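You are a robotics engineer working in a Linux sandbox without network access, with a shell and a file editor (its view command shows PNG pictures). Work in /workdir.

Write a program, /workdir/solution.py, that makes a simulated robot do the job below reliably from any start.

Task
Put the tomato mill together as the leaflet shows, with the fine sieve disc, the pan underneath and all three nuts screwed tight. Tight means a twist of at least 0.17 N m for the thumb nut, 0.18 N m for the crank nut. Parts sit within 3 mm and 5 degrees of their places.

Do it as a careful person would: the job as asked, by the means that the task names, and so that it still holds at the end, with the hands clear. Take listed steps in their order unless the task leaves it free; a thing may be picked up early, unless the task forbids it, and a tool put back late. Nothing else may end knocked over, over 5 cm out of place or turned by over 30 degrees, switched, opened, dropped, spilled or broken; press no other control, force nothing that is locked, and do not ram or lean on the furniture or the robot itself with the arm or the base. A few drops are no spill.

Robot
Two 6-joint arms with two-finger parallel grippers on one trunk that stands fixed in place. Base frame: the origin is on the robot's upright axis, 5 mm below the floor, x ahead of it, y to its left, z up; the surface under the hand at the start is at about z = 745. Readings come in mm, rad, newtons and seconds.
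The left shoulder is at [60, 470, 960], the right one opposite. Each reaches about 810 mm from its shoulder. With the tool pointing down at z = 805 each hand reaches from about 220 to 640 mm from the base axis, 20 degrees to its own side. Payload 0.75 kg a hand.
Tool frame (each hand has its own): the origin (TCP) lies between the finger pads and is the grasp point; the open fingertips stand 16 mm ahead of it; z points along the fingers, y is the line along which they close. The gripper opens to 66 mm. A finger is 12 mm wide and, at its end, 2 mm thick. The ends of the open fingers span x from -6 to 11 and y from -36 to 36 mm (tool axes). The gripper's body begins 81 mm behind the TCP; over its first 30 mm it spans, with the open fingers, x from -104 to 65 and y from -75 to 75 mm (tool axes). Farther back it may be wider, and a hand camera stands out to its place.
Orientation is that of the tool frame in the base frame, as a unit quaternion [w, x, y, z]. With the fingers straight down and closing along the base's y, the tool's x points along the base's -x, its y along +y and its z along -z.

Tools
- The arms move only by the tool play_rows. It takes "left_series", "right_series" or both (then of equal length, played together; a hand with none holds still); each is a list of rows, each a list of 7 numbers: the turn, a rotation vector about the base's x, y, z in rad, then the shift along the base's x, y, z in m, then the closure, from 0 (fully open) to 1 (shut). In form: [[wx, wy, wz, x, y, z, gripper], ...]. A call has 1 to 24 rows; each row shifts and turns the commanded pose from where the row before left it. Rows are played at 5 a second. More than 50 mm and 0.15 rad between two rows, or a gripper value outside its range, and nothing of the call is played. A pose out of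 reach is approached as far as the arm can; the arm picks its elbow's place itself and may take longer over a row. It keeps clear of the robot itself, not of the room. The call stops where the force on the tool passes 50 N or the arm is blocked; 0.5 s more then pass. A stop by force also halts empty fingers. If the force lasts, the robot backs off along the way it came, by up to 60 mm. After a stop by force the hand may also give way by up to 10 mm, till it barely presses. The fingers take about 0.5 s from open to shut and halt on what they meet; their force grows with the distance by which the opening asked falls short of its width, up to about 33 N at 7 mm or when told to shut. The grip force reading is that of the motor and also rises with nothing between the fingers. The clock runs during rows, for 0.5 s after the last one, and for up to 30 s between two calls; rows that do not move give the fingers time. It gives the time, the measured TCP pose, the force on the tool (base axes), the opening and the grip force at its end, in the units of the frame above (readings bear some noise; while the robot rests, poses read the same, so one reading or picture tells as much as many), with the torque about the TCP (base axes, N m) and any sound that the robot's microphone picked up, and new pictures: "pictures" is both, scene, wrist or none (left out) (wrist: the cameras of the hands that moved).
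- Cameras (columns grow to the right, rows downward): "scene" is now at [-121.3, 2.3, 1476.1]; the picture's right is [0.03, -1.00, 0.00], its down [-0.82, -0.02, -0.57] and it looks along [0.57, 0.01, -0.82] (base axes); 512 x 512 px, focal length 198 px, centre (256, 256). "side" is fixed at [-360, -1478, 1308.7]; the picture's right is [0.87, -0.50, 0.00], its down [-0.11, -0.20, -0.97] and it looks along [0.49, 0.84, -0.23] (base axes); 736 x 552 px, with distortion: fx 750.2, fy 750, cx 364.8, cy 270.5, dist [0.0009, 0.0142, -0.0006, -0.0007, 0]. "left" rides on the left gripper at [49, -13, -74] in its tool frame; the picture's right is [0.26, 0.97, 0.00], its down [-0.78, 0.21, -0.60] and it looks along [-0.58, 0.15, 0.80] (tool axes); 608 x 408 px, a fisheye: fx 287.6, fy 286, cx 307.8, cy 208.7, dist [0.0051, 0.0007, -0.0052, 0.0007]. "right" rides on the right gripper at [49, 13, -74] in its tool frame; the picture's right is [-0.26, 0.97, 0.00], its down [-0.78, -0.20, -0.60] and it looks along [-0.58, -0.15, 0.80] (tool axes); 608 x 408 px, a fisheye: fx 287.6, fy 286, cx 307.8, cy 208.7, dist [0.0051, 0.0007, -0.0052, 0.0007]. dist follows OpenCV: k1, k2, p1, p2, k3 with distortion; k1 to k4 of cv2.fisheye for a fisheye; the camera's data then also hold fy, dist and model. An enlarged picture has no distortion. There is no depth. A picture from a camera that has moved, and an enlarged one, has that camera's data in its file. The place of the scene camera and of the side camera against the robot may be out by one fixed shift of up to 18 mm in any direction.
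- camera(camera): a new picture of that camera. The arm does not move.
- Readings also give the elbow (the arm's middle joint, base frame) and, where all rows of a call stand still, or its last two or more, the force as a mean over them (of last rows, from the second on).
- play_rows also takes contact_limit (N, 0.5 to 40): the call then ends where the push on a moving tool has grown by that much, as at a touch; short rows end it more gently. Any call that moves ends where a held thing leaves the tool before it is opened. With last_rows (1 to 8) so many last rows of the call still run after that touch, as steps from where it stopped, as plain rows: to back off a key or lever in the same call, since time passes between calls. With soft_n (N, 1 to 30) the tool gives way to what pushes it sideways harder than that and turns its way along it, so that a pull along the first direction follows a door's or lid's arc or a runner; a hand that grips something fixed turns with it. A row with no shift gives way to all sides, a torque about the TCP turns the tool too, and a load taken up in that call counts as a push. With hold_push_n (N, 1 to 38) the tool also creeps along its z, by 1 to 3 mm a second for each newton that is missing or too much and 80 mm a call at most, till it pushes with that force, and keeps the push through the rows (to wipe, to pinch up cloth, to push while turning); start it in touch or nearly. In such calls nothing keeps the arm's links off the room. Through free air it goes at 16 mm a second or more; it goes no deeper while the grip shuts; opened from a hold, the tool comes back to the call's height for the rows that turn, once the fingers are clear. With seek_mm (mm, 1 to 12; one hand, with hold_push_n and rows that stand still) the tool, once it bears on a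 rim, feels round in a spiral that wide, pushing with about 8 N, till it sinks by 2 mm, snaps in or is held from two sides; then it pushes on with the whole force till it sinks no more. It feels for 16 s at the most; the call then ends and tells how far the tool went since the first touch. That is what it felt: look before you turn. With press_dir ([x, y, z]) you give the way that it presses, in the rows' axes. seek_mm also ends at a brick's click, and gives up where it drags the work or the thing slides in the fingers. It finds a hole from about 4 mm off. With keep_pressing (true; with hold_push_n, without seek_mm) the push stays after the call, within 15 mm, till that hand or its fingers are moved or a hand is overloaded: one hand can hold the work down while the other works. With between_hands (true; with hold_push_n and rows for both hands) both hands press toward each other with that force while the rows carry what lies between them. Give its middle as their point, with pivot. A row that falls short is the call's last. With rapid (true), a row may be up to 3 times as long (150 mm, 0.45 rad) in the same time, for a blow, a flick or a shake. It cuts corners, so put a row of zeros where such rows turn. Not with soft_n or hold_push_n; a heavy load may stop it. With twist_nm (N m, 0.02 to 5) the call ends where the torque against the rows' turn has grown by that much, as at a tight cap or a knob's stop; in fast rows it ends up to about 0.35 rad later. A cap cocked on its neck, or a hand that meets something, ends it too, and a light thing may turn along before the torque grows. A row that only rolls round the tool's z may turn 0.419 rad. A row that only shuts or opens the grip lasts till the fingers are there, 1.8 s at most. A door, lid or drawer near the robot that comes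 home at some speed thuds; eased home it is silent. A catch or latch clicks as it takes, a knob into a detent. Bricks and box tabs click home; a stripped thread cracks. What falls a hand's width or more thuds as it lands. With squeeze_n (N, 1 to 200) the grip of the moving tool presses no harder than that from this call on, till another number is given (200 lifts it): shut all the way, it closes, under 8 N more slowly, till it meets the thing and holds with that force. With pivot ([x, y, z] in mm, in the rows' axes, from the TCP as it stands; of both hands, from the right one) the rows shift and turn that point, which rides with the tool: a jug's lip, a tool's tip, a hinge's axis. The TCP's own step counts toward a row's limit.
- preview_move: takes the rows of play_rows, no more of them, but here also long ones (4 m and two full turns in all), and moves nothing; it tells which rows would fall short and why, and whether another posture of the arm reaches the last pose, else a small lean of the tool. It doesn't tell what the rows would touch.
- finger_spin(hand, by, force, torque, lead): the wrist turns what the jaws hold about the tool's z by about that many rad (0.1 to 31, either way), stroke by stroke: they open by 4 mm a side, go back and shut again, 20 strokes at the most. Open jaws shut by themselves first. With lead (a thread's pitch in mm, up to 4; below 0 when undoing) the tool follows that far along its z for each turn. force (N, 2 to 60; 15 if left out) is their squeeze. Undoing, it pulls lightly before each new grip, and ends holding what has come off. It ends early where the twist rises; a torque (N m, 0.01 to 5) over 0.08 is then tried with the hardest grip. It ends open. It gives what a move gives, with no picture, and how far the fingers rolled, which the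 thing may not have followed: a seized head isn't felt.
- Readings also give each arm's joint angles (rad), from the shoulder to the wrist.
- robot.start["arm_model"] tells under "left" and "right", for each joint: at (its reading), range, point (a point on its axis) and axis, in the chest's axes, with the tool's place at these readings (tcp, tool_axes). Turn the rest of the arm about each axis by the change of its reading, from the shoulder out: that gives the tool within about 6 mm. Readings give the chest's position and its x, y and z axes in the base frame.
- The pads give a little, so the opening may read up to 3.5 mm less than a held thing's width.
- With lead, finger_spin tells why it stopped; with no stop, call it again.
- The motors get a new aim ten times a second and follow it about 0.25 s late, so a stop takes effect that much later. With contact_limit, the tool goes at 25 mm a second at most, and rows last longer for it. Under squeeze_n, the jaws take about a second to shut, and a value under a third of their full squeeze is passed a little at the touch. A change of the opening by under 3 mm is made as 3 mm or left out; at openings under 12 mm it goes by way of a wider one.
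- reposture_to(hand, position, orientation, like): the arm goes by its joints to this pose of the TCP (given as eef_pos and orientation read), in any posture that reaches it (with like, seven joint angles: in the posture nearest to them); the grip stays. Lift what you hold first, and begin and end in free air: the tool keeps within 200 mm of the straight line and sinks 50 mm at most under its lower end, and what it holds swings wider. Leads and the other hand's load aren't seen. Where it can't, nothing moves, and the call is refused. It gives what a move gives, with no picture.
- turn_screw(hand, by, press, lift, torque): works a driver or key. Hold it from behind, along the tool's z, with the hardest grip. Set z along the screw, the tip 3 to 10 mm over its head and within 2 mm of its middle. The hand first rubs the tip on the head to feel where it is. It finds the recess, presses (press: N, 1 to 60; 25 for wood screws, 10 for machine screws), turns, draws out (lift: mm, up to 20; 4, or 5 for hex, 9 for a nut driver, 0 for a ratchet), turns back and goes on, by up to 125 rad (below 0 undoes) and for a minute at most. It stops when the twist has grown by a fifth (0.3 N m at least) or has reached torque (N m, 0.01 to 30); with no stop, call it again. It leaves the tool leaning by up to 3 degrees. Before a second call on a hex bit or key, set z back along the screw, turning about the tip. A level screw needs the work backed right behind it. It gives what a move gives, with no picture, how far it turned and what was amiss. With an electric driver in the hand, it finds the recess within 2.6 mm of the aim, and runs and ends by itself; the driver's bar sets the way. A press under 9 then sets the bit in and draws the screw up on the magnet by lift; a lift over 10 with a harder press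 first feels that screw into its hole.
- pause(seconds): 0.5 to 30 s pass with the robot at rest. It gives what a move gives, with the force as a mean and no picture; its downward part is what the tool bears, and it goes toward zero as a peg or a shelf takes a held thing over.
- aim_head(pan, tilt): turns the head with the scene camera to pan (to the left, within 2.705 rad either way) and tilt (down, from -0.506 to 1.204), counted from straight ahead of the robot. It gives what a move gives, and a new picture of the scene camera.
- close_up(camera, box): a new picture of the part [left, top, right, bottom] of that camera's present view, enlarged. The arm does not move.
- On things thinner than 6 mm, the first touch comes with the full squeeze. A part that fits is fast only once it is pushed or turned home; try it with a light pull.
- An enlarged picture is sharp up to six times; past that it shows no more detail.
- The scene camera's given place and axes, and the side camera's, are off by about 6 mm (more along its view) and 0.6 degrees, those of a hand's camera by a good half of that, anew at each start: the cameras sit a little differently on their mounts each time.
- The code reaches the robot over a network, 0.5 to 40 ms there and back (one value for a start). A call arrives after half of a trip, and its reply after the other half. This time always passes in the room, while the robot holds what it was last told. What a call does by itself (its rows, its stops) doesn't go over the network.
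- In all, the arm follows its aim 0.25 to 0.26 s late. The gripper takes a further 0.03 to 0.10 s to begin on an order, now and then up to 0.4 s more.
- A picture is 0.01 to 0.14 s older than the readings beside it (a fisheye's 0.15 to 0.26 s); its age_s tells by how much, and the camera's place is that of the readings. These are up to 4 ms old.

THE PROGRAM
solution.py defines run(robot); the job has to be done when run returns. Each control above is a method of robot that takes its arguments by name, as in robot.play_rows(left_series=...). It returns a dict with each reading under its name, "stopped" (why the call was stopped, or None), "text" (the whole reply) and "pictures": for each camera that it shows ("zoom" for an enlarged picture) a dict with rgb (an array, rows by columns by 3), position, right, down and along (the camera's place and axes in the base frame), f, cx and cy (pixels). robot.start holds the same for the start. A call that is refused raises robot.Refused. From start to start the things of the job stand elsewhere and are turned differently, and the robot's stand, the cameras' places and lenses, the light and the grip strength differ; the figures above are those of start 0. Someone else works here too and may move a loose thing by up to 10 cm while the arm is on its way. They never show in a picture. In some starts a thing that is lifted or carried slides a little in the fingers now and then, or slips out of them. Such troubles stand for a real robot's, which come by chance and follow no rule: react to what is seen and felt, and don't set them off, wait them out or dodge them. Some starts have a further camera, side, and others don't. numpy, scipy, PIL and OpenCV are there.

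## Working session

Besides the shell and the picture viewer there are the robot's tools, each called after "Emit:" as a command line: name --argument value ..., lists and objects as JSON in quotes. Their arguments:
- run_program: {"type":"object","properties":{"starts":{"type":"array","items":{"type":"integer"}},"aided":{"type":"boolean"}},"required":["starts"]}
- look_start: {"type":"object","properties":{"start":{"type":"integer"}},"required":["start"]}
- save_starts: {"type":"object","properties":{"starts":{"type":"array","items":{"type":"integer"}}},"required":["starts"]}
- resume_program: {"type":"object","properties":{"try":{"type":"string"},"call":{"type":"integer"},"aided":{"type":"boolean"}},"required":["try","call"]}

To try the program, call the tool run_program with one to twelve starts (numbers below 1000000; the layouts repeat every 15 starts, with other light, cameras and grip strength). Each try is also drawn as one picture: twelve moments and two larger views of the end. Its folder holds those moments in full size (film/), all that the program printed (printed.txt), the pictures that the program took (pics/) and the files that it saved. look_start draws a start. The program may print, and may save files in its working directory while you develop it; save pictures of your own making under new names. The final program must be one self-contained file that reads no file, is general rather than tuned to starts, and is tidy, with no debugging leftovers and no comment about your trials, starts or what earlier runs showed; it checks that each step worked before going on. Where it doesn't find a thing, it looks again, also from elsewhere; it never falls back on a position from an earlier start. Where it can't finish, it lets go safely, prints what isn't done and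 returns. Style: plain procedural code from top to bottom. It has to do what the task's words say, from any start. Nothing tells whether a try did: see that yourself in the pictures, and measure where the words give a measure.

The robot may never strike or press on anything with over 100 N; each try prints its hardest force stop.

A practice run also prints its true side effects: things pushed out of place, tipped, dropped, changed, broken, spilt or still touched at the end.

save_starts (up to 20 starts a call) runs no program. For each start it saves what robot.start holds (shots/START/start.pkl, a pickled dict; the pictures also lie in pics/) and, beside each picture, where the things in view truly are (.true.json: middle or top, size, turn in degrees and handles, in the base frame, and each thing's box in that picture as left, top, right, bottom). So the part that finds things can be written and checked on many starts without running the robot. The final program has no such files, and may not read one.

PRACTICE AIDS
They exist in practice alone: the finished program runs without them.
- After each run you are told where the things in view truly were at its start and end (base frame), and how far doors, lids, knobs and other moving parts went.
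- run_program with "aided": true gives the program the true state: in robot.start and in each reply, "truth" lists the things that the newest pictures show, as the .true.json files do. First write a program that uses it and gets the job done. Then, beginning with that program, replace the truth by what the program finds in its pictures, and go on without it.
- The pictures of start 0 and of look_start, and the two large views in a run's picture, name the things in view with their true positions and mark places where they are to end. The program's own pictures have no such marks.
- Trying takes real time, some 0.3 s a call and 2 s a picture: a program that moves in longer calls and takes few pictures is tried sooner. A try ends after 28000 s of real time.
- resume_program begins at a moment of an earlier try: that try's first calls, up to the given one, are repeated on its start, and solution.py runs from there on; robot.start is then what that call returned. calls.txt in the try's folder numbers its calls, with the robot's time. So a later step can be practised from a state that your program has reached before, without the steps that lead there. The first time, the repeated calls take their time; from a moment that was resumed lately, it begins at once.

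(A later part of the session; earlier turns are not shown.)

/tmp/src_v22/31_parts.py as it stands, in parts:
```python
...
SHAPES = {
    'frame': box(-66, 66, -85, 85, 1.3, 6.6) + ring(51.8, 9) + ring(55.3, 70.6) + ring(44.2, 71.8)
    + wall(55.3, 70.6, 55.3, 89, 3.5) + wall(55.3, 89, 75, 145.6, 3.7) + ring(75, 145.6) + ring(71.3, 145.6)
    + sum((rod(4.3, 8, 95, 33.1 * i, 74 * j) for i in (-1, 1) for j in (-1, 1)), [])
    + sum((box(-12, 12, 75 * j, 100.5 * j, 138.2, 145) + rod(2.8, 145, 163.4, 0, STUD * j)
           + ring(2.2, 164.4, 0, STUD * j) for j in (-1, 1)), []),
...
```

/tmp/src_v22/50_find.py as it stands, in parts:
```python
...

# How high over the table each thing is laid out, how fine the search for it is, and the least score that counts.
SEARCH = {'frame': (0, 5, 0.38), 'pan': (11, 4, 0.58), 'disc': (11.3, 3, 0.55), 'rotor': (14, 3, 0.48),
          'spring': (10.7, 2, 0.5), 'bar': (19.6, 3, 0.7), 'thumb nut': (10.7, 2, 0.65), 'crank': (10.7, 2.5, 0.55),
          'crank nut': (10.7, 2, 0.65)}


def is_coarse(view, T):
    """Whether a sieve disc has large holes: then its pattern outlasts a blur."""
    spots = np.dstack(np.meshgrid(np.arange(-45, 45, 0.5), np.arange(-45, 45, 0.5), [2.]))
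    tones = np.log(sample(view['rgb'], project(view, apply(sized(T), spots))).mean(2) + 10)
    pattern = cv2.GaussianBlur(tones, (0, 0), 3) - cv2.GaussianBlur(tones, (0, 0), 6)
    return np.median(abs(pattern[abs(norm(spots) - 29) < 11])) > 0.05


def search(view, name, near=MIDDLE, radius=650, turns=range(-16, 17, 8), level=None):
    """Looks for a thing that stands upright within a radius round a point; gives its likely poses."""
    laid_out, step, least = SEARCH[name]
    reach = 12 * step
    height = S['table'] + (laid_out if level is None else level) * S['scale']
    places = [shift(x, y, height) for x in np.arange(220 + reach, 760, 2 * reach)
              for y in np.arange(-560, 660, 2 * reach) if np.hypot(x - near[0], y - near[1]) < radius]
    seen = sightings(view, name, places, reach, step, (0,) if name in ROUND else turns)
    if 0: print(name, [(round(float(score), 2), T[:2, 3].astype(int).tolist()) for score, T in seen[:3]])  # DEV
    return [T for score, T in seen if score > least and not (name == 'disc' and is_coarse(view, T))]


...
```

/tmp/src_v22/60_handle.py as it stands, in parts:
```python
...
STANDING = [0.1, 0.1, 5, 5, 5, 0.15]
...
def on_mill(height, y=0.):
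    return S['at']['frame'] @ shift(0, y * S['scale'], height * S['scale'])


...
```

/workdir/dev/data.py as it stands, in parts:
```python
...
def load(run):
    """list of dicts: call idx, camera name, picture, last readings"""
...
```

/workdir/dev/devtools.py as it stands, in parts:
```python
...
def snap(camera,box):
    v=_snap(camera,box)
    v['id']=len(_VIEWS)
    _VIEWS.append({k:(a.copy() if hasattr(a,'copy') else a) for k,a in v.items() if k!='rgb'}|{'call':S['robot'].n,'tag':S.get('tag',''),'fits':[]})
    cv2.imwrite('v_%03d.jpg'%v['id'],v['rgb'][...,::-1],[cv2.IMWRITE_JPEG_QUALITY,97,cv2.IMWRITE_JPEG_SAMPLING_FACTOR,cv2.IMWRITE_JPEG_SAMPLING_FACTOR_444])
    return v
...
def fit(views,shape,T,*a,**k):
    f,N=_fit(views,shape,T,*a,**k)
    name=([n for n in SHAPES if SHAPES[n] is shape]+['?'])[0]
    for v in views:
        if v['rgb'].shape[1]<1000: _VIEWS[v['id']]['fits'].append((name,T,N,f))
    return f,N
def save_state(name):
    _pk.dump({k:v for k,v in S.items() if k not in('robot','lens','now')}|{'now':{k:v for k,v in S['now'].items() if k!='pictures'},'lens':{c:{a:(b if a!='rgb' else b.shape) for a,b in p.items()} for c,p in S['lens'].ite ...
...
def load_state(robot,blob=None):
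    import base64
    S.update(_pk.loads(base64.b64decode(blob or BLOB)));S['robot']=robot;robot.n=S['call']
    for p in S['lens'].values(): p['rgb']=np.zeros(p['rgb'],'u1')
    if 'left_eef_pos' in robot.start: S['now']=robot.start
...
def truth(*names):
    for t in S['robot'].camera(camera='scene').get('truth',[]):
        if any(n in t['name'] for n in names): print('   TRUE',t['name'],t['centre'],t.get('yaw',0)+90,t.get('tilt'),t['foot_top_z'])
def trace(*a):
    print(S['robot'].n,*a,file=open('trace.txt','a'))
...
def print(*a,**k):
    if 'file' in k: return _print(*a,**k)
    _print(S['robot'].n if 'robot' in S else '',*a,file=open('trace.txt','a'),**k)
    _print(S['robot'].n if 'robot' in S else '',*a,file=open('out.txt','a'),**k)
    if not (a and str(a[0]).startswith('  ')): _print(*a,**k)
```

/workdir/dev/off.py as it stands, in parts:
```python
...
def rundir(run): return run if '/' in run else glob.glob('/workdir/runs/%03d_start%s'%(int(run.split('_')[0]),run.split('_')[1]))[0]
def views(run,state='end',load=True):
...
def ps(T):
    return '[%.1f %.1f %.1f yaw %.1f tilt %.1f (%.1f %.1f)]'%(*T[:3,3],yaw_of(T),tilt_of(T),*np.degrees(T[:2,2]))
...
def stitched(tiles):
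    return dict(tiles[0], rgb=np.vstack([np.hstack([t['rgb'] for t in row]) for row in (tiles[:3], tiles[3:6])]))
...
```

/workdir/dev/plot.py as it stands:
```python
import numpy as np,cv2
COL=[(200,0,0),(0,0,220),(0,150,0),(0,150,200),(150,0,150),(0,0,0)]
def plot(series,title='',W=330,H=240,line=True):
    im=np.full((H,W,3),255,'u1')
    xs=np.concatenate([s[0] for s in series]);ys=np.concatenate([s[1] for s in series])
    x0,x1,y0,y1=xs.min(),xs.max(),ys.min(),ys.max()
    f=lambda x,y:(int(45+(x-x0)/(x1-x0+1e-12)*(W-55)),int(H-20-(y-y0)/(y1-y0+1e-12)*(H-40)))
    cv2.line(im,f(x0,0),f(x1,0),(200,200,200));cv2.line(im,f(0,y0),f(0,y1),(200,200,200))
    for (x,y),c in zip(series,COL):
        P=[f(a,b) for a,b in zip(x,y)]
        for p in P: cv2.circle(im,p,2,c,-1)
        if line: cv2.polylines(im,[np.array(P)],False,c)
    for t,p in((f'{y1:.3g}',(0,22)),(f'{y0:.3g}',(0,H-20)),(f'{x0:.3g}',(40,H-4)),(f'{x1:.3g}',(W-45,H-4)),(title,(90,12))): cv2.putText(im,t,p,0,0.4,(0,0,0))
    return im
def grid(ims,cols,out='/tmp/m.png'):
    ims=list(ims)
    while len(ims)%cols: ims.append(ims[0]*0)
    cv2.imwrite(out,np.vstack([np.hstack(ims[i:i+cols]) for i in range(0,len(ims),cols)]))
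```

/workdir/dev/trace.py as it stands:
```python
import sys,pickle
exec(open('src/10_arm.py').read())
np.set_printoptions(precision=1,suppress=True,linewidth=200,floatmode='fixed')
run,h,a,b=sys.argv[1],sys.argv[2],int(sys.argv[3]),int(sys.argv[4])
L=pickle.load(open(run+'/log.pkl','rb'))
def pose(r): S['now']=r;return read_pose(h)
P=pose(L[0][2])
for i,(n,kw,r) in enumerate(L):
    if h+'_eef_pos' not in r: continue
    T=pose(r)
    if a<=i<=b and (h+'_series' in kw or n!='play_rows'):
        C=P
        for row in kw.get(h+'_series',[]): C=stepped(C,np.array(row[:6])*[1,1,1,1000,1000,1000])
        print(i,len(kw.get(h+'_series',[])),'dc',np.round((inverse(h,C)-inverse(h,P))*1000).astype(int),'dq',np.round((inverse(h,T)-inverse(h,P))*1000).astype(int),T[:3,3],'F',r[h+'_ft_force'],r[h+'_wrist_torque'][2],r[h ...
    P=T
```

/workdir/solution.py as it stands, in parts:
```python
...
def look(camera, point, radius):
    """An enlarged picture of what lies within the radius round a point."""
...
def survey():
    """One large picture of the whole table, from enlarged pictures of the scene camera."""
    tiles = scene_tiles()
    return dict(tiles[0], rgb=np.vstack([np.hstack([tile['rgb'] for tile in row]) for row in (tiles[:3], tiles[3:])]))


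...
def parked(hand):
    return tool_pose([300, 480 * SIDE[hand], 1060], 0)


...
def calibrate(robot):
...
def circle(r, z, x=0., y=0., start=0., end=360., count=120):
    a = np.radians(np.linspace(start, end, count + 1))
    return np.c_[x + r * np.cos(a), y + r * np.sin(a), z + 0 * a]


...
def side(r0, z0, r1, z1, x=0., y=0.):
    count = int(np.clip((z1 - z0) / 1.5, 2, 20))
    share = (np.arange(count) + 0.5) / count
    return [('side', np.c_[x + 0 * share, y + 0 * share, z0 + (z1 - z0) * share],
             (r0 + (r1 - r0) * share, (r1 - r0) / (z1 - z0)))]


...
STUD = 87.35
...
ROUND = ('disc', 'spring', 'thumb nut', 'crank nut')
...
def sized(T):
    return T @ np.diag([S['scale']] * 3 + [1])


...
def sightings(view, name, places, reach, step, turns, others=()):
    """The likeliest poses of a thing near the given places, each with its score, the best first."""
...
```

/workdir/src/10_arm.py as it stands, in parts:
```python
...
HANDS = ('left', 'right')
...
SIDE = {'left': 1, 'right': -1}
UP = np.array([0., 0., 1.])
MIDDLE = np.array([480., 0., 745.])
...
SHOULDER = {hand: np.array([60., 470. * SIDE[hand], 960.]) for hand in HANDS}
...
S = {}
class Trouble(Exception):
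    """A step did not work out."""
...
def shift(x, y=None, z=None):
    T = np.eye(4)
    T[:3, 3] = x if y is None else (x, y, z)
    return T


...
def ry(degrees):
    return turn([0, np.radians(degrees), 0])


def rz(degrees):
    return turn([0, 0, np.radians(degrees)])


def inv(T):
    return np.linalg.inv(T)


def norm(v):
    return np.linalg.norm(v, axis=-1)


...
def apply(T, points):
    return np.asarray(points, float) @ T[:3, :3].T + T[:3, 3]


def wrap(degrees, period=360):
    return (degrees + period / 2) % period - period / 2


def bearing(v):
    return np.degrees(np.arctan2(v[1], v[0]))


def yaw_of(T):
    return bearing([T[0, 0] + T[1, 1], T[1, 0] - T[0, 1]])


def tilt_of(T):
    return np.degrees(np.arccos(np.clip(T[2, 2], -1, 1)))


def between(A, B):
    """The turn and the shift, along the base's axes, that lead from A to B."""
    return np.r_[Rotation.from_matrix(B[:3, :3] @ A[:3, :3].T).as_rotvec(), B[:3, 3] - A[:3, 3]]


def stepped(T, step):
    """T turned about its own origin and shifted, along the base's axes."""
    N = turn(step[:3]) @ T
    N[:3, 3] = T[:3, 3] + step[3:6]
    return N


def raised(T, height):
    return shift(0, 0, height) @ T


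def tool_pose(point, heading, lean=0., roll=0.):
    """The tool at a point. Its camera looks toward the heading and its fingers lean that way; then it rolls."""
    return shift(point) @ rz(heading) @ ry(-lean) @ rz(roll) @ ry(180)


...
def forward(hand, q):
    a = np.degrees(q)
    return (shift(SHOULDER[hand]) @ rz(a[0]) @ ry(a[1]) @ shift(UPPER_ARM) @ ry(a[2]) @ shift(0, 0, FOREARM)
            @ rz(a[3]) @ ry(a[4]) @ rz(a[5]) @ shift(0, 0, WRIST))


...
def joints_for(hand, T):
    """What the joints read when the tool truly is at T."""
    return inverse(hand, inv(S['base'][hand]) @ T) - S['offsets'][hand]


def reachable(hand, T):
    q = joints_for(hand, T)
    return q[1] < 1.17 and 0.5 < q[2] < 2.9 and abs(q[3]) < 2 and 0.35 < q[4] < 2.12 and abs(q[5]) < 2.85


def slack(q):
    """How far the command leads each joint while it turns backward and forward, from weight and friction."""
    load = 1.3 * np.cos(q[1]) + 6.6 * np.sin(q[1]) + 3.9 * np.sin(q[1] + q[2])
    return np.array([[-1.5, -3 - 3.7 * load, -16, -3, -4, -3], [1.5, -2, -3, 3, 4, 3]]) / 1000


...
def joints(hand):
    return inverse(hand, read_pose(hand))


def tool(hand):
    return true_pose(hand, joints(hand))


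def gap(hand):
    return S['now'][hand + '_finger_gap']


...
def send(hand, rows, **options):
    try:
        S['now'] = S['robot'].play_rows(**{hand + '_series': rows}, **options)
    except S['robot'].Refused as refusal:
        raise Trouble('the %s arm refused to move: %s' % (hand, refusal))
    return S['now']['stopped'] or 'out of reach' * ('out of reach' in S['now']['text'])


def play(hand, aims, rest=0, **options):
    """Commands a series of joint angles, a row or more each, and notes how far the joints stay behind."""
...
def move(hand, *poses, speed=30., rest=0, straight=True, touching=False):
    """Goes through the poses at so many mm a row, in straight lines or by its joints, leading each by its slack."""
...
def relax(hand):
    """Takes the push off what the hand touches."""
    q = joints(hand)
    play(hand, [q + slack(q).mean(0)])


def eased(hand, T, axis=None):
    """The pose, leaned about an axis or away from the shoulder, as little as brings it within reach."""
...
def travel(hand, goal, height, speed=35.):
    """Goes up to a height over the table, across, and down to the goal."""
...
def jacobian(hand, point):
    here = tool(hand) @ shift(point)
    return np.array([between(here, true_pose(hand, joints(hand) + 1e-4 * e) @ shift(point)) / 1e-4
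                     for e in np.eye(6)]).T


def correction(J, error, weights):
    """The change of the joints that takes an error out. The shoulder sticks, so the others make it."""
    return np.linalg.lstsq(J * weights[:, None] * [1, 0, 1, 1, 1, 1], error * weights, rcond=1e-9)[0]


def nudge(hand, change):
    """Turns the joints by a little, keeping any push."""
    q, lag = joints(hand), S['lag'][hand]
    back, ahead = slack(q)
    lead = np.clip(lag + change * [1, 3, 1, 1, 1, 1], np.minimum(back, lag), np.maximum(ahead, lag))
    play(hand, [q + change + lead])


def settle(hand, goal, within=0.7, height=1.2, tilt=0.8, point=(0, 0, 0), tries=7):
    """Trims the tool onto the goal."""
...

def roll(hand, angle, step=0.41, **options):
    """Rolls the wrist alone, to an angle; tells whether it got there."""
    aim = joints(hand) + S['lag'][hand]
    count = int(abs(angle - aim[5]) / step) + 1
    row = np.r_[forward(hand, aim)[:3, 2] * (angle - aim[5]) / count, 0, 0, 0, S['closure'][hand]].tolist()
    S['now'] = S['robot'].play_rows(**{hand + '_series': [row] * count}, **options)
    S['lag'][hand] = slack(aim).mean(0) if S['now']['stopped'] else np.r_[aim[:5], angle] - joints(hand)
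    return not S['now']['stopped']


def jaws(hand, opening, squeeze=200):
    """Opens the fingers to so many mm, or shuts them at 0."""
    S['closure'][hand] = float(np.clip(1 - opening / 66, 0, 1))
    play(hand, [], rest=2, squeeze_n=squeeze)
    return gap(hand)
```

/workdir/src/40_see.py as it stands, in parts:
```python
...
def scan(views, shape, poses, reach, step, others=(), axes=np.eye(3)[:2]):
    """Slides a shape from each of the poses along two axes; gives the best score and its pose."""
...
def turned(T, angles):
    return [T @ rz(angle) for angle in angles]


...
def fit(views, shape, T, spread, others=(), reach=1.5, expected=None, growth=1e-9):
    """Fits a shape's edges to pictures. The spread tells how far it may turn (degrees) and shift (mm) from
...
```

```bash
cd /workdir && python3 - <<'P'
exec(open('/workdir/dev/off.py').read())
for r,cs in (('22_3',(396,397,488,489,524,525,527,528,557,558,559,560)),('22_5',(409,410,522,523,525,526,553,554,555,556))):
    V=views(r,'set5')
    for a in range(0,len(cs),2):
        W=[v for v in V if v['call'] in cs[a:a+2]]
        B=on_mill(0)@dict(S['fitted'])['bar']@shift(0,-88,0)
        sc,T=scan(W,SHAPES['bar'],[B@rz(a)@shift(0,88,0) for a in np.arange(-12,12,1.)],9,0.7)
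        f,T=fit(W,SHAPES['bar'],T,STANDING)
        print(r,cs[a],round(f,2),ps(T))
P
python3 dev/trace.py runs/022_start5 right 534 549 | cut -c1-150
```

```text
22_3 396 0.65 [288.2 -43.6 881.6 yaw -93.3 tilt 0.4 (0.2 0.3)]
22_3 488 0.58 [286.2 -46.0 881.6 yaw -91.7 tilt 0.4 (0.2 0.3)]
22_3 524 0.7 [285.1 -49.0 881.3 yaw -93.0 tilt 0.3 (0.1 0.3)]
22_3 527 0.58 [286.1 -45.5 881.6 yaw -91.8 tilt 0.4 (0.2 0.3)]
22_3 557 0.6 [281.2 -45.3 881.5 yaw -91.1 tilt 0.4 (0.2 0.3)]
22_3 559 0.62 [285.9 -45.7 881.5 yaw -91.3 tilt 0.4 (0.1 0.3)]
22_5 409 0.68 [272.5 -33.5 889.8 yaw -92.3 tilt 0.8 (0.1 0.8)]
22_5 522 0.69 [268.0 -33.1 889.7 yaw -89.1 tilt 0.8 (0.0 0.8)]
22_5 525 0.7 [267.9 -35.9 889.7 yaw -91.4 tilt 0.8 (0.1 0.8)]
22_5 553 0.75 [267.8 -36.5 889.7 yaw -90.7 tilt 0.8 (-0.0 0.8)]
22_5 555 0.7 [267.8 -36.6 889.6 yaw -90.8 tilt 0.8 (0.0 0.8)]
534 1 dc [ 0  0  0  0  0 10] dq [ 0  0  0  0  0 -2] [184.1 -47.6 921.8] F [-1.8, -5.5, -0.8] -0.18 23.0 
535 1 dc [ 0  0  0  0  0 10] dq [0 0 0 0 0 0] [184.1 -47.6 921.8] F [-1.1, -4.5, -0.1] -0.1 23.0 
536 1 dc [ 0  0  0  0  0 10] dq [0 0 0 0 0 0] [184.1 -47.6 921.8] F [-0.3, -4.5, 1.5] 0.04 23.0 
537 1 dc [ 0  0  0  0  0 10] dq [0 0 0 0 0 0] [184.1 -47.6 921.8] F [-1.4, -4.3, 0.1] 0.12 23.0 
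538 1 dc [ 0  0  0  0  0 10] dq [ 0  1 -2 -1  2  3] [184.1 -47.6 921.8] F [-0.6, -2.7, 0.8] 0.24 23.0 
539 1 dc [ 0  0  0  0  0 10] dq [ 0 -1  2  1 -3  3] [184.1 -47.6 921.8] F [-0.4, -1.9, -0.1] 0.26 23.0 
540 1 dc [ 0  0  0  0  0 10] dq [0 0 0 0 0 8] [184.1 -47.6 921.8] F [-0.5, -1.2, -0.4] 0.29 23.0 
541 1 dc [ 0  0  0  0  0 10] dq [ 0  1 -2  0  2 10] [184.1 -47.6 921.8] F [0.6, -1.3, -0.1] 0.26 23.0 
542 1 dc [ 0  0  0  0  0 10] dq [0 0 0 0 0 4] [184.1 -47.6 921.8] F [0.1, -1.3, 0.2] 0.26 23.0 
543 1 dc [ 0  0  0  0  0 10] dq [ 0  0  0  0  0 10] [184.1 -47.6 921.8] F [1.2, -1.5, -0.5] 0.26 23.0 
544 1 dc [ 0  0  0  0  0 10] dq [ 1 -1  1 -2 -1 11] [184.1 -47.6 921.8] F [0.3, -0.8, -0.1] 0.31 23.0 
545 1 dc [ 0  0  0  0  0 10] dq [0 0 0 0 0 8] [184.1 -47.6 921.8] F [-0.4, -0.6, 0.7] 0.3 23.0 
546 1 dc [ 0  0  0  0  0 10] dq [ 0  0  0  0  0 10] [184.1 -47.6 921.8] F [0.6, -0.7, 0.8] 0.31 23.0 
547 1 dc [ 0  0  0  0  0 10] dq [ 0  1 -2  0  2  6] [184.1 -47.6 921.8] F [-0.1, -1.2, -0.3] 0.3 23.0 
548 1 dc [ 0  0  0  0  0 10] dq [ 0  0  0  0  0 12] [184.1 -47.6 921.8] F [0.4, -1.1, -0.4] 0.38 23.0 
549 1 dc [  1   1  -2  -3   4 -68] dq [0 0 0 0 0 0] [184.1 -47.7 921.8] F [-3.0, -7.5, 0.1] -0.25 23.0 
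```

```bash
cd /workdir && python3 - <<'P'
def block(f,start,end,new):
    s=open(f).read();i=s.index(start);j=s.index(end,i) if end else len(s);open(f,'w').write(s[:i]+new+s[j:])
block('src/10_arm.py','def roll(','def jaws','''def roll(hand, angle, step=0.41, **options):
    """Rolls the wrist alone, to an angle; tells whether it got there."""
    aim = joints(hand) + S['lag'][hand]
    count = int(abs(angle - aim[5]) / step) + 1
    row = np.r_[forward(hand, aim)[:3, 2] * (angle - aim[5]) / count, 0, 0, 0, S['closure'][hand]].tolist()
    stopped = any(send(hand, [row] * min(count - first, 24), **options) for first in range(0, count, 24))
    S['lag'][hand] = slack(aim).mean(0) if stopped else np.r_[aim[:5], angle] - joints(hand)
    return not stopped


''')
block('src/50_find.py','def search(',None,'''def search(view, name, near=MIDDLE, radius=650, turns=range(-16, 17, 8), below=0):
    """Looks for a thing that stands upright within a radius round a point; gives its likely poses, with scores."""
    laid_out, step, least = SEARCH[name]
    reach = 12 * step
    height = S['table'] + (laid_out - below) * S['scale']
    places = [shift(x, y, height) for x in np.arange(200 + reach, 780, 2 * reach)
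              for y in np.arange(-560, 660, 2 * reach) if np.hypot(x - near[0], y - near[1]) < radius]
    seen = sightings(view, name, places, reach, step, (0,) if name in ROUND else turns)
    print('  search', name, [(round(float(score), 2), T[:2, 3].astype(int).tolist()) for score, T in seen[:3]])  # DEV
    return [(score, T) for score, T in seen if score > least and not (name == 'disc' and is_coarse(view, T))]


def likeliest(seen, count):
    return [T for _, T in sorted(seen, key=lambda sighting: -sighting[0])[:count]]


def lookouts(hand):
    """Pictures of the table: first the scene camera's, then a hand camera's from several places."""
    park(hand)
    yield survey()
    for x, y in ((470, 280), (440, 120), (280, 260), (500, 440)):
        travel(hand, tool_pose([x, y * SIDE[hand], S['table'] + OVER_ALL], -25 * SIDE[hand], -8), OVER_ALL)
        play(hand, [], rest=2)
        yield snap(hand, [104, 4, 504, 404])


def find(hand, name):
    """The next place to try for a loose thing: where it was seen last, else where it is seen now."""
    if not S['loose'].get(name):
        for view in lookouts(hand):
            levels = {0, SEARCH[name][0], max(SEARCH[name][0] - BOARD, 0)}
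            S['loose'][name] = likeliest(sum((search(view, name, turns=range(-180, 180, 10), below=below)
                                              for below in levels), []), 2)
            if S['loose'][name]:
                break
        else:
            raise Trouble('the %s is not to be seen' % name)
    return S['loose'][name].pop(0)


def take_stock(views):
    """Finds the mill, the size of things by it, and the parts."""
    for view in lookouts('right'):
        for T in likeliest(search(view, 'frame', turns=range(-32, 33, 8)), 1):
            for pictures, reach in (([view], 4), ([view] + views, 2), ([view] + views, 1)):
                T = fit(pictures, SHAPES['frame'], T, [0.01, 0.01, 3, 5, 5, 2], reach=reach, growth=0.05)[1]
            S['mill'], S['table'] = T, T[2, 3]
            for name in GRIPS:
                S['loose'][name] = likeliest(search(view, name), 2 if name == 'thumb nut' else 1)
            return
    raise Trouble('the mill is not to be seen')


''')
block('src/50_find.py','# How high over','def is_coarse','''# How high over the table each thing is laid out, how fine the search for it is, and the least score that counts.
BOARD = 11
SEARCH = {'frame': (0, 5, 0.38), 'pan': (BOARD, 4, 0.58), 'disc': (BOARD, 3, 0.55), 'rotor': (14, 3, 0.48),
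          'spring': (BOARD, 2, 0.5), 'bar': (19.6, 3, 0.7), 'thumb nut': (BOARD, 2, 0.65),
          'crank': (BOARD, 2.5, 0.55), 'crank nut': (BOARD, 2, 0.65)}


''')
P
cat > src/60_handle.py <<'P'
# ---------------------------------------------------------------- measuring things

# How far a fit may turn and shift a thing that stands on the level, and one that lies in the mill.
STANDING = [0.1, 0.1, 5, 5, 5, 0.15]
LYING = [2, 2, 3, 3, 3, 1]
EYES = {'left': ('left',), 'right': HANDS}


def on_mill(height, y=0.):
    return S['mill'] @ shift(0, y * S['scale'], height * S['scale'])


def on_part(name, height):
    """An upright pose on the axis of a part that is already fitted."""
    T = S['mill'] @ S['fitted'][name]
    return shift(apply(sized(T), height * UP)) @ rz(yaw_of(T))


def in_the_way(leave_out=None):
    """The mill, the parts that are on it and those in the hands, each with its pose."""
    things = [('frame', S['mill'])] + [(name, S['mill'] @ T) for name, T in S['fitted'].items()]
    things += [(S['holding'][hand], tool(hand) @ T) for hand, T in S['held'].items()]
    return [(SHAPES[name], T) for name, T in things if name != leave_out]


def look_at(camera, name, T, margin):
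    corners = apply(sized(T), np.vstack([corners for kind, _, corners in SHAPES[name] if kind == 'solid']))
    middle = (corners.max(0) + corners.min(0)) / 2
    return look(camera, middle, norm(corners - middle).max() + margin)


def measure(views, name, T, spread, reach=0, angle=0, least=0.4):
    """The pose of a thing that is within so many mm and degrees of where it is expected."""
    shape, others = SHAPES[name], in_the_way(name)
    if reach:
        turns = [0] if name in ROUND else range(-angle, angle + 1, 2)
        T = scan(views, shape, turned(T, turns), reach, max(reach / 16, 0.5), others)[1]
    found, T = fit(views, shape, T, spread, others, 2.5 if name == 'frame' else 1.5)
    print('  see', name, [v['id'] for v in views], round(found, 2), ps(T if name == 'frame' or norm((T - S['mill'])[:2, 3]) > 100 else inv(S['mill']) @ T))  # DEV
    if found < least:
        raise Trouble('the %s is not where it was expected' % name)
    return T


def see(cameras, name, T, spread, reach=0, angle=0, least=0.4):
    return measure([look_at(camera, name, T, 8 + reach) for camera in cameras], name, T, spread, reach, angle, least)


def see_mill(cameras, reach=12, angle=6):
    S['mill'] = see(cameras, 'frame', S['mill'], [0.03, 0.03, 3, 5, 5, 0.1], reach, angle)


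def find_mill():
    """Finds the mill again, with the arms out of the way."""
    try:
        see_mill(['scene'], 32, 16)
    except Trouble:
        seen = search(survey(), 'frame', S['mill'][:3, 3], 250, yaw_of(S['mill']) + np.arange(-64, 65, 8))
        S['mill'] = (likeliest(seen, 1) + [S['mill']])[0]
        see_mill(['scene'])


def see_held(hand):
    """Measures how the part sits in the fingers, between which it can slide and pivot."""
    name, T = S['holding'][hand], tool(hand) @ S['held'][hand]
    shape, others, spread = SHAPES[name], in_the_way(name), [1, 1, 1, 0.5, 0.5, 0.5]
    views = [look_at(camera, name, T, 12) for camera in EYES[hand]]
    found, T = fit(views, shape, T, spread, others, 0.8 if name == 'spring' else 2)
    pads = tool(hand) @ shift(0, 0, 12)
    poses = [pads @ ry(angle) @ inv(pads) @ T for angle in range(-24, 25, 2)]
    better, slid = fit(views, shape, scan(views, shape, poses, 8, 0.8, others, pads[:3, 0:3:2].T)[1], spread, others, 0.8)
    if better > found + 0.1:
        print('SLID', name, round(found, 2), round(better, 2), ps(inv(T) @ slid))  # DEV
        found, T = better, slid
    print('  held', name, [v['id'] for v in views], round(found, 2), round(better, 2), ps(inv(S['held'][hand]) @ inv(tool(hand)) @ T), gap(hand))  # DEV
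    if found < 0.4 or not holds(hand):
        raise Trouble('the %s does not sit in the fingers as it should' % name)
    S['held'][hand] = inv(tool(hand)) @ T


def watch():
    """Posts the left hand where its camera sees the mill's top from the side, and squares it with the mill."""
    post = S['mill'] @ tool_pose([-190, 0, 240], 5, 61)
    if norm((post - tool('left'))[:3, 3]) > 25:
        jaws('left', 66)
        travel('left', post, OVER_ALL)
        play('left', [], rest=2)
        T = see(['left'], 'frame', S['mill'], [0.5, 0.5, 1, 3, 3, 3], 3)
        S['base']['left'] = S['mill'] @ inv(T) @ S['base']['left']


# ---------------------------------------------------------------- picking and placing

OVER_ALL = 250

# Where the fingertips grip each part, how wide it is there, and the headings and leans that the tool may have.
ANY_WAY = range(0, 360, 10)
GRIPS = {'pan': ([-112, 0, 24], 15.8, [0], [15, 18, 21]),
         'disc': ([0, 0, 4.5], 17.1, ANY_WAY, range(0, 15, 3)),
         'rotor': ([0, 0, 62], 11.3, ANY_WAY, range(0, 64, 4)),
         'spring': ([0, 0, 17], 17.7, ANY_WAY, range(0, 56, 4)),
         'bar': ([0, 0, -3], 24.5, [90, -90], range(0, 44, 4)),
         'thumb nut': ([0, 0, 2.5], 23.6, ANY_WAY, range(0, 48, 4)),
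         'crank': ([0, 0, 2], 20.2, [-10, 0, 10, 20], range(0, 48, 4)),
         'crank nut': ([0, 0, 3], 24.7, ANY_WAY, range(0, 48, 4))}


def grip_on(name, heading, lean):
    return tool_pose(np.multiply(GRIPS[name][0], S['scale']) + ry(-lean)[:3, 2] * 8 + UP * (8 + lean / 15), heading, lean)


def wall_grip(angle, radius, height, lean, roll):
    """A pinch on a round wall that flares by about the lean."""
    return rz(angle) @ tool_pose(np.array([radius, 0, height]) * S['scale'], 180, lean, roll)


def facing(hand, name, seat, grip):
    """The seat, turned so that the wrist need not roll, if the part may be turned any way."""
    if name not in ROUND + ('rotor',):
        return seat
    goal = seat @ grip
    return seat @ rz(bearing(seat[:3, 3] - SHOULDER[hand]) - bearing(goal[:3, 2] - goal[:3, 0]))


def choose_grip(hand, name, T, seat):
    """The tool's pose against the part that suits both where the part lies and where it goes.
    After a grip that failed, it comes from another side."""
    _, _, headings, leans = GRIPS[name]
    wrist = (0, 1, -1)[S['missed'] % 3]
    for lean in leans:
        options = []
        for heading in headings:
            grip = grip_on(name, heading, lean)
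            ends = T @ grip, facing(hand, name, seat, grip) @ grip
            if all(reachable(hand, raised(end, height)) for end in ends for height in (0, 50)):
                options.append((sum(abs(joints_for(hand, end)[5] - wrist) ** 3 for end in ends), grip))
        if options:
            return min(options, key=lambda option: option[0])[1]
    raise Trouble('the %s is out of reach' % name)


def holds(hand):
    return hand in S['held'] and abs(gap(hand) - S['width'][hand]) < 4


def holding_at(hand, T):
    """The tool's pose when its part is at T."""
    return T @ inv(S['held'][hand])


def grasp(hand, name, T, grip, width):
    """Comes down on a part, measuring it from two heights, and shuts the fingers on it."""
    jaws(hand, 66)
    travel(hand, eased(hand, raised(T @ grip, 70)), OVER_ALL)
    play(hand, [], rest=1)
    spread = LYING if T[2, 3] > S['table'] + 50 else STANDING
    views = [look_at(hand, name, T, 20)]
    T = measure(views, name, T, spread, 16, 6, 0.5)
    move(hand, raised(T @ grip, 25), speed=20, rest=1)
    views.append(look_at(hand, name, T, 8))
    measure(views[1:], name, T, spread, least=0.5)
    T = measure(views, name, T, spread)
    jaws(hand, width + 16)
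    move(hand, T @ grip, speed=8)
    settle(hand, T @ grip)
    blocked = norm((tool(hand) - T @ grip)[:3, 3]) > 4
    if not blocked:
        jaws(hand, 0, 12)
    if blocked or abs(jaws(hand, 0) - width * S['scale'] + 1) > 3:
        S['missed'] += 1
        raise Trouble('the fingers did not get round the %s' % name)
    S['held'][hand], S['holding'][hand], S['width'][hand], S['taken from'][hand] = inv(tool(hand)) @ T, name, gap(hand), T


def take(hand, name, seat):
    """Picks a part up and lifts it straight off what it stands on, unless the hand has it already."""
    if hand not in S['held']:
        T = find(hand, name)
        grasp(hand, name, T, choose_grip(hand, name, T, seat), GRIPS[name][1])
        move(hand, raised(tool(hand), 50), speed=7)


def lower(hand, seat):
    """Lowers the held part straight onto its seat; where it catches, rubs it round in growing circles.
    Gives its height over the seat."""
    weights = 1 / np.r_[np.radians([0.8, 0.8, 0.3]), 0.4, 0.4, 1]
    point = S['held'][hand][:3, 3]
    lowest, stalls, radius = np.inf, 0, 1.
    while True:
        error = between(tool(hand) @ S['held'][hand], seat)
        height, J = -error[5], jacobian(hand, point)
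        trace(np.degrees(error[:3]).round(1), error[3:].round(1), S['now'][hand + '_ft_force'], stalls)  # DEV
        if height < lowest - 0.9:
            if stalls > 2:
                seat, radius = shift(-error[3], -error[4], 0) @ seat, 1.
            lowest, stalls = height, 0
        else:
            stalls += 1
        if height < -3 or (height < 1.2 and stalls > 1) or (height < 2.8 and stalls > 3) or radius > 5:
            print('  lowered', round(height, 1), error[3:5].round(1), stalls)  # DEV
            return height
        if stalls > 2:
            radius += 0.5
            if stalls == 3: print('  rub at', round(height, 1))  # DEV
            aim = joints(hand) + S['lag'][hand]
            rubs = [np.r_[0, 0, offset[1] / 25 * (S['holding'][hand] == 'crank'), offset]
                    for offset in circle(radius, 0, count=10)]
            play(hand, [aim + correction(J, rub, weights) for rub in rubs] + [aim])
        else:
            sink = -1.4 * inv(J)[:, 5] * ([0, 1, 1, 0, 0, 0] if stalls else 1)
            nudge(hand, sink + 0.7 * correction(J, error * [1, 1, 1, 1, 1, 0], weights))


def let_go(hand, opening=0):
    relax(hand)
    S['held'].pop(hand, None)
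    jaws(hand, gap(hand) + 12)
    if opening:
        jaws(hand, opening)


def put_down(hand, T):
    travel(hand, holding_at(hand, raised(T, 45)), OVER_ALL)
    if S['holding'][hand] not in ('rotor', 'spring'):
        move(hand, holding_at(hand, raised(T, 10)), speed=8)
    lower(hand, T)
    let_go(hand)


def park(hand):
    """Draws a hand out of the work and parks it, with the part that it holds."""
    if norm((tool(hand) - parked(hand))[:3, 3]) > 30:
        if not holds(hand):
            let_go(hand)
            move(hand, tool(hand) @ shift(0, 0, -40), speed=15)
        travel(hand, parked(hand), OVER_ALL + 50 * holds(hand))


def clear_away():
    """Puts back what the hands hold and parks them."""
    for hand in HANDS[::-1]:
        if holds(hand):
            put_down(hand, S['taken from'][hand])
        park(hand)


# ---------------------------------------------------------------- moving the mill

def see_gripped_mill(hand, grip):
    """Finds the mill, which can pivot between the fingers that hold it."""
    pivot = shift(*tool(hand)[:2, 3], S['table']) @ rz(yaw_of(tool(hand) @ inv(grip)))
    guesses = [T @ shift(*-grip[:2, 3], 0) for T in turned(pivot, range(-24, 25, 2))]
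    S['mill'] = guesses[len(guesses) // 2]
    if hand == 'right':
        views = [look_at(hand, 'frame', S['mill'], 40)]
        S['mill'] = measure(views, 'frame', scan(views, SHAPES['frame'], guesses, 12, 2)[1],
                            [0.01, 0.01, 5, 5, 5, 0.01], least=0.25)


def slide_mill(hand, grip, width, stops):
    """Takes hold of the mill and slides it over the table, through the given poses."""
    def holding(T):
        return eased(hand, T @ grip, (T @ grip)[:3, 1])

    start = holding(S['mill'])
    jaws(hand, 66)
    travel(hand, eased(hand, start @ shift(0, 0, -50)), OVER_ALL)
    play(hand, [], rest=1)
    see_mill([hand])
    start = holding(S['mill'])
    jaws(hand, width + 26)
    move(hand, start, speed=10)
    settle(hand, start, 1.5, 2, 2)
    if abs(jaws(hand, 0) - width) > 4:
        raise Trouble('the fingers did not get hold of the mill')
    for stop in stops:
        aim = stop
        for _ in range(4 if stop is stops[-1] else 1):
            move(hand, *[holding(stepped(S['mill'], between(S['mill'], aim) * k)) for k in np.linspace(0.2, 1, 5)],
                 speed=9, rest=3, touching=True)
            see_gripped_mill(hand, grip)
            miss = between(S['mill'], stop)
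            if norm(miss[3:]) < 8 and abs(miss[2]) < 0.09:
                break
            aim = stepped(aim, 0.7 * miss)
    park(hand)
    find_mill()


def fetch_mill():
    """Brings the mill to where an upright tool reaches all of it, its open front toward the left arm."""
    work = shift(285, -38, S['table']) @ rz(-92)
    for _ in range(5):
        mill, miss = S['mill'], between(S['mill'], work)
        if norm(miss[3:]) < (28 if S['fitted'] else 15) and abs(miss[2]) < (0.3 if S['fitted'] else 0.15):
            return
        clear_away()
        unturned = abs(yaw_of(mill)) < 45
        if unturned and mill[0, 3] > 330:
            slide_mill('left', wall_grip(165, 73.9, 146.6, 22, -90), 5.5,
                       [mill @ shift((290 - mill[0, 3]) / mill[0, 0], 0, 0)])
        else:
            sideways = [shift(miss[3:]) @ mill] if unturned and norm(miss[3:]) > 30 else []
            slide_mill('right', tool_pose(np.array([0, -88, 147]) * S['scale'], 90), 24 * S['scale'], sideways + [work])
    raise Trouble('the mill could not be brought within reach')


P
cat > src/70_steps.py <<'P'
# ---------------------------------------------------------------- the steps

def check_seat(hand, name, T, seat, within=3.):
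    """Looks whether the part that was let go at T sits in its place; if not, it counts as loose where it is."""
    was = inv(S['mill']) @ T
    see_mill(EYES[hand])
    T = see(EYES[hand], name, S['mill'] @ was, LYING, 3, 2)
    miss = between(T, seat())
    print('FITTED', name, ps(inv(S['mill']) @ T), miss[3:].round(1))  # DEV
    if norm(miss[3:]) > within or tilt_of(T) > 4 or (name == 'pan' and abs(miss[2]) > 0.05):
        S['loose'][name] = [T]
        raise Trouble('the %s does not sit in its place' % name)
    S['fitted'][name] = inv(S['mill']) @ T


def bring(hand, T):
    """Carries the held part to a pose over the mill, and looks at both."""
    travel(hand, eased(hand, holding_at(hand, T)), 215 + (tool(hand) - tool(hand) @ S['held'][hand])[2, 3])
    play(hand, [], rest=1)
    see_held(hand)
    see_mill(EYES[hand])


def fit_pan():
    """The pan would pivot in a grip on its handle. So it is carried by its wall, and then slid in by the handle."""
    def seat():
        return on_mill(8.8)

    def nose_up(x):
        return S['mill'] @ shift(x - 48, 0, 0) @ ry(-9.5) @ shift(48, 0, 0)

    hand = 'left'
    T = find(hand, 'pan')
    x, y, _ = (inv(S['mill']) @ T)[:3, 3]
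    if not (-170 < x < 30 and abs(y) < 25 and abs(yaw_of(inv(S['mill']) @ T)) < 15):
        grasp(hand, 'pan', T, wall_grip(155, 51.3, 36, 7, 90), 2.5)
        move(hand, raised(tool(hand), 50), speed=7)
        T = S['mill'] @ shift(-145, 0, 0)
        travel(hand, holding_at(hand, raised(T, 14)), 130, 25)
        lower(hand, T)
        let_go(hand)
        move(hand, tool(hand) @ shift(0, 0, -50), speed=15)
    outside = (inv(S['mill']) @ T)[0, 3] < -100
    grasp(hand, 'pan', T, grip_on('pan', 0, 45 if 'bar' in S['fitted'] else 15), GRIPS['pan'][1])
    S['width'][hand] = np.inf
    see_mill([hand])
    if outside:
        move(hand, holding_at(hand, nose_up(-135)), speed=4)
        settle(hand, holding_at(hand, nose_up(-135)), 2, 1.5, 2)
        truth('pan')  # DEV
        move(hand, holding_at(hand, nose_up(-75)), speed=8)
        truth('pan', 'frame')  # DEV
        move(hand, holding_at(hand, seat() @ shift(-40, 0, 2)), holding_at(hand, seat() @ shift(-8, 0, 2)), speed=6, rest=1)
        see_mill([hand])
    S['loose']['pan'] = [seat()]
    move(hand, holding_at(hand, raised(seat(), 2)), speed=3)
    settle(hand, holding_at(hand, raised(seat(), 1.5)), point=S['held'][hand][:3, 3])
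    let_go(hand, 60)
    move(hand, tool(hand) @ shift(40, 0, -50), speed=12, rest=1)
    truth('pan', 'frame')  # DEV
    check_seat(hand, 'pan', seat(), seat, 2)


def fit_part(name, hand, seat, free):
    """Lowers a part onto its seat, from a height at which it is free of all that guides it."""
    def turned_seat(height=0):
        return facing(hand, name, raised(seat(), height), inv(S['held'][hand]))

    if hand == 'right':
        watch()
    take(hand, name, raised(seat(), max(free - 50, 0)))
    bring(hand, turned_seat(free + 18))
    if name == 'crank':
        rotor = see(HANDS, 'rotor', S['mill'] @ S['fitted']['rotor'], [0.5, 0.5, 5, 1, 1, 0.3], 1, 20)
        S['fitted']['rotor'] = inv(S['mill']) @ rotor
    move(hand, holding_at(hand, turned_seat(free)), speed=6, rest=1)
    see_held(hand)
    S['loose'][name] = [turned_seat()]
    if lower(hand, turned_seat()) > 4:
        raise Trouble('the %s catches on its way down' % name)
    T = tool(hand) @ S['held'][hand]
    let_go(hand, 50)
    move(hand, raised(tool(hand), 45), speed=12, rest=1)
    check_seat(hand, name, T, seat)


def over(T, hand='right'):
    """The upright tool round a nut or hub, rolled as it is now."""
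    return tool_pose(T[:3, 3] + 19 * UP, bearing(tool(hand)[:3, 2] - tool(hand)[:3, 0]))


def hover(T, hand='right'):
    jaws(hand, 50)
    pose = tool_pose(T[:3, 3] + 55 * UP, bearing(T[:3, 3] - SHOULDER[hand]))
    travel(hand, eased(hand, pose), 0 if norm((pose - tool(hand))[:2, 3]) < 20 else OVER_ALL)
    play(hand, [], rest=1)
    see_mill(HANDS)


def turn_crank(hand='right'):
    """Turns the crank by its hub till the knob is almost at the front, where the left hand can take it."""
    watch()
    for _ in range(4):
        hover(on_part('crank', 0))
        T = see(HANDS, 'crank', on_part('crank', 0), [0.3, 0.3, 5, 1, 1, 0.5], 1, 180 if S['attempt'] else 24)
        S['fitted']['crank'] = inv(S['mill']) @ T
        angle = wrap(yaw_of(S['fitted']['crank']) + 14)
        if abs(angle) < 6:
            return
        move(hand, over(raised(T, 38)), speed=10)
        roll(hand, -np.radians(angle) / 2)
        jaws(hand, 36)
        move(hand, over(raised(T, 3)), speed=8)
        settle(hand, over(raised(T, 3)))
        jaws(hand, 0, 20)
        S['fitted']['crank'] = S['fitted']['crank'] @ rz(-angle)
        roll(hand, joints(hand)[5] + np.radians(angle), 0.15, twist_nm=0.25)
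        let_go(hand)
    raise Trouble('the crank does not turn to the front')


def hold_knob(hand='left'):
    """Holds the crank's knob at the front, so that the shaft cannot turn along with its nut."""
    grip = S['mill'] @ tool_pose(np.array([-63, 0, 177]) * S['scale'], 0, 78, 180)
    move(hand, raised(grip @ shift(0, 0, -120), 35), straight=False)
    move(hand, grip @ shift(0, 0, -50), grip, speed=12)
    settle(hand, grip, 1.5, 2, 2)
    if abs(jaws(hand, 0, 15) - 20 * S['scale']) > 4:
        raise Trouble("the fingers did not get round the crank's knob")


def start_nut(name, tip, hand='right'):
    """Sets a nut on the tip of its thread and gives its pose there."""
    take(hand, name, tip())
    grip = inv(S['held'][hand])
    bring(hand, facing(hand, name, raised(tip(), 35), grip))
    top = facing(hand, name, see(HANDS, 'tip', tip(), [0.01, 0.01, 0.01, 2, 2, 1]), grip)
    move(hand, holding_at(hand, raised(top, 9)), speed=6, rest=1)
    see_held(hand)
    if lower(hand, raised(top, -4.8)) > 2.8:
        raise Trouble('the %s does not go onto its thread' % name)
    T = tool(hand) @ S['held'][hand]
    let_go(hand, 42)
    return shift(T[:3, 3])


def nut_on(name, tip):
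    """The pose of the nut on a thread, or None if the thread is bare."""
    hover(tip())
    views = [look_at(camera, name, raised(tip(), -8), 15) for camera in HANDS]
    T = scan(views, SHAPES[name], [raised(tip(), -depth) for depth in range(3, 14)], 3, 0.75, in_the_way(name))[1]
    found, T = fit(views, SHAPES[name], T, [0.1, 0.1, 0.1, 3, 3, 1], in_the_way(name))
    print('  nut on', round(found, 2), ps(inv(S['mill']) @ T))  # DEV
    return T if found > 0.55 else None


def grip_nut(name, T, hand='right'):
    """Rolls the open hand back round a nut and grips it lightly. Sightings from opposite sides give its middle."""
    let_go(hand, 42)
    middles = []
    for angle in (np.pi - 2.8, -2.8):
        roll(hand, angle)
        views = [look_at(camera, name, T, 12) for camera in (hand, 'left')]
        T = measure(views, name, scan(views[:1], SHAPES[name], [T], 10, 0.6)[1], [0.1, 0.1, 0.1, 3, 3, 1], least=0.5)
        middles.append(T[:3, 3])
    T = shift(np.mean(middles, 0))
    settle(hand, over(T), 0.5, 1.5, point=(0, 0, 10), tries=5)
    jaws(hand, 0, 14)
    return T


def tighten(hand='right'):
    """Twists with the hardest grip; tells whether the wrist read the torque, its friction allowed for."""
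    jaws(hand, 0)
    start, torques = joints(hand)[5], [0, 0]
    while joints(hand)[5] < start + 0.15 and torques[-1] < 0.34 and len(torques) < 30:
        play(hand, [joints(hand) + S['lag'][hand] + [0, 0, 0, 0, 0, 0.012]])
        torques.append(S['now'][hand + '_wrist_torque'][2])
    print('TIGHTEN', torques[2:], round(joints(hand)[5] - start, 3), gap(hand))  # DEV
    return torques[-1] >= 0.34 or sorted(torques)[-3] > 0.27


def fit_nut(name, tip, seat, hand='right'):
    """Starts a nut on its thread, screws it down stroke by stroke and tightens it."""
    watch()
    T = nut_on(name, tip) if S['attempt'] and hand not in S['held'] else None
    if T is None:
        T = start_nut(name, tip)
    move(hand, over(T), speed=8)
    save_state('set%d' % S['done'])  # DEV
    if name == 'crank nut':
        hold_knob()
    resisted = False
    for _ in range(20):
        T = grip_nut(name, T)
        left = (T - seat())[2, 3]
        print('  left', round(left, 1), gap(hand), gap('left'))  # DEV
        if resisted and tighten():
            break
        nudge(hand, -inv(jacobian(hand, (0, 0, 0)))[:, 5] * [0, 1, 1, 0, 0, 0])
        resisted = not roll(hand, 2.8, 0.3 if left > 2.2 else 0.12, twist_nm=0.08)
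        T = raised(T, 0 if resisted else -0.9)
    else:
        raise Trouble('the %s does not come tight' % name)
    let_go(hand, 50)
    move(hand, eased(hand, raised(tool(hand), 40)), speed=12, rest=1)
    if name == 'crank nut':
        let_go('left', 66)
        move('left', tool('left') @ shift(0, 0, -90), speed=15, rest=1)
    see_mill(HANDS, 20, 16)
    check_seat(hand, name, seat(), seat)


P
cat > src/80_run.py <<'P'
def crank_seat():
    """On the rotor's square, in the quarter turn that suits the right arm."""
    seat = on_part('rotor', 78)
    return seat @ rz(90 * round(wrap(45 - yaw_of(seat)) / 90))


STEPS = (
    ('pan', fit_pan),
    ('fine sieve disc', lambda: fit_part('disc', 'left', lambda: on_mill(75.3), 14)),
    ('rotor', lambda: fit_part('rotor', 'right', lambda: on_part('disc', 3.6), 26)),
    ('spring', lambda: fit_part('spring', 'right', lambda: raised(on_part('rotor', 75), -41 * S['scale']), 78)),
    ('cross bar', lambda: fit_part('bar', 'right', lambda: on_mill(145.7), 42)),
    ('first thumb nut', lambda: fit_nut('thumb nut', lambda: on_mill(164.4, -STUD), lambda: on_mill(153.2, -STUD))),
    ('second thumb nut', lambda: fit_nut('thumb nut', lambda: on_mill(164.4, STUD), lambda: on_mill(153.2, STUD))),
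    ('crank', lambda: fit_part('crank', 'right', crank_seat, 31)),
    ('knob to the front', turn_crank),
    ('crank nut', lambda: fit_nut('crank nut', lambda: on_part('crank', 22), lambda: on_part('crank', 11.7))),
)


def persist(step):
    """Tries a step several times, drawing back and looking afresh after each failure."""
    for S['attempt'] in range(7):
        try:
            if S['attempt']:
                if S['attempt'] % 3 == 0:
                    clear_away()
                park('right')
                park('left')
                find_mill()
            fetch_mill()
            return step()
        except Trouble as trouble:
            print('Trying again, as %s.' % trouble)
            save_state('trouble%d_%d' % (S['done'], S['attempt']))  # DEV
            if S['attempt'] >= globals().get('PATIENCE', 9): break  # DEV
    raise Trouble('a step failed again and again')


def run(robot):
    S.update(scale=1.02, missed=0, done=0, loose={}, fitted={}, held={}, holding={}, width={})
    S['taken from'] = {}
    try:
        if 'BLOB' in globals(): load_state(robot)  # DEV
        else:  # DEV
            take_stock(calibrate(robot))
        for _, step in STEPS[S['done']:globals().get('LAST')]:
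            save_state(str(S['done']))  # DEV
            persist(step)
            S['done'] += 1
    except Trouble as trouble:
        print('Giving up, as %s. Not done: %s.' % (trouble, ', '.join(name for name, _ in STEPS[S['done']:])))
    for _ in range(3):
        try:
            return clear_away()
        except Trouble as trouble:
            print('While clearing away, %s.' % trouble)
P
cat > dev/full.py <<'P'
main=run
PATIENCE=3
P
sed -i "s/_VIEWS\[v\['id'\]\]\['fits'\]/_VIEWS[v['id']]['fits']/" dev/devtools.py
dev/build.sh dev/full.py && python3 -m pyflakes solution.py 2>/dev/null | head; python3 - <<'P'
exec(open('/workdir/dev/off.py').read())
import time
for r in ('22_0','22_4'):
    V=views(r,'calib');S['scale']=1.02
    W=[v for v in V if v['camera']=='scene'][:6];v=stitched(W)
    S.update(pickle.load(open(rundir(r)+'/state_end.pkl','rb')))
    for n in GRIPS:
        t=time.time();search(v,n);print(round(time.time()-t,1))
P
```

```text
  search pan [(0.84, [595, 367]), (0.39, [516, 147]), (0.36, [600, 158])]
3.7
  search disc [(0.83, [477, 217]), (0.69, [612, 218]), (0.44, [458, -154])]
1.0
  search rotor [(0.73, [614, -199]), (0.46, [212, 591]), (0.39, [721, 76])]
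4.9
  search spring [(0.67, [618, -335]), (0.57, [420, -567]), (0.53, [440, -536])]
2.2
  search bar [(0.93, [508, -235]), (0.42, [410, 245]), (0.37, [667, 208])]
3.8
  search thumb nut [(0.91, [458, -155]), (0.91, [448, -221]), (0.36, [437, -291])]
1.2
  search crank [(0.66, [603, -293]), (0.47, [475, 153]), (0.46, [651, 155])]
7.8
  search crank nut [(0.87, [436, -291]), (0.47, [565, -291]), (0.44, [598, -291])]
1.4
  search pan [(0.85, [668, 421]), (0.44, [571, 213]), (0.34, [680, -204])]
3.4
  search disc [(0.77, [539, 292]), (0.54, [667, 279]), (0.38, [450, -113])]
1.0
  search rotor [(0.69, [611, -135]), (0.51, [214, 577]), (0.33, [555, -229])]
4.7
  search spring [(0.52, [390, -486]), (0.38, [437, -243])]
2.1
  search bar [(0.89, [511, -186]), (0.5, [416, -165]), (0.48, [478, 327])]
3.4
  search thumb nut [(0.89, [450, -180]), (0.89, [451, -114]), (0.41, [448, -251])]
1.2
  search crank [(0.65, [613, -230]), (0.37, [641, 446]), (0.35, [651, -77])]
7.4
  search crank nut [(0.86, [448, -251]), (0.44, [608, -227]), (0.41, [545, -565])]
1.4
```

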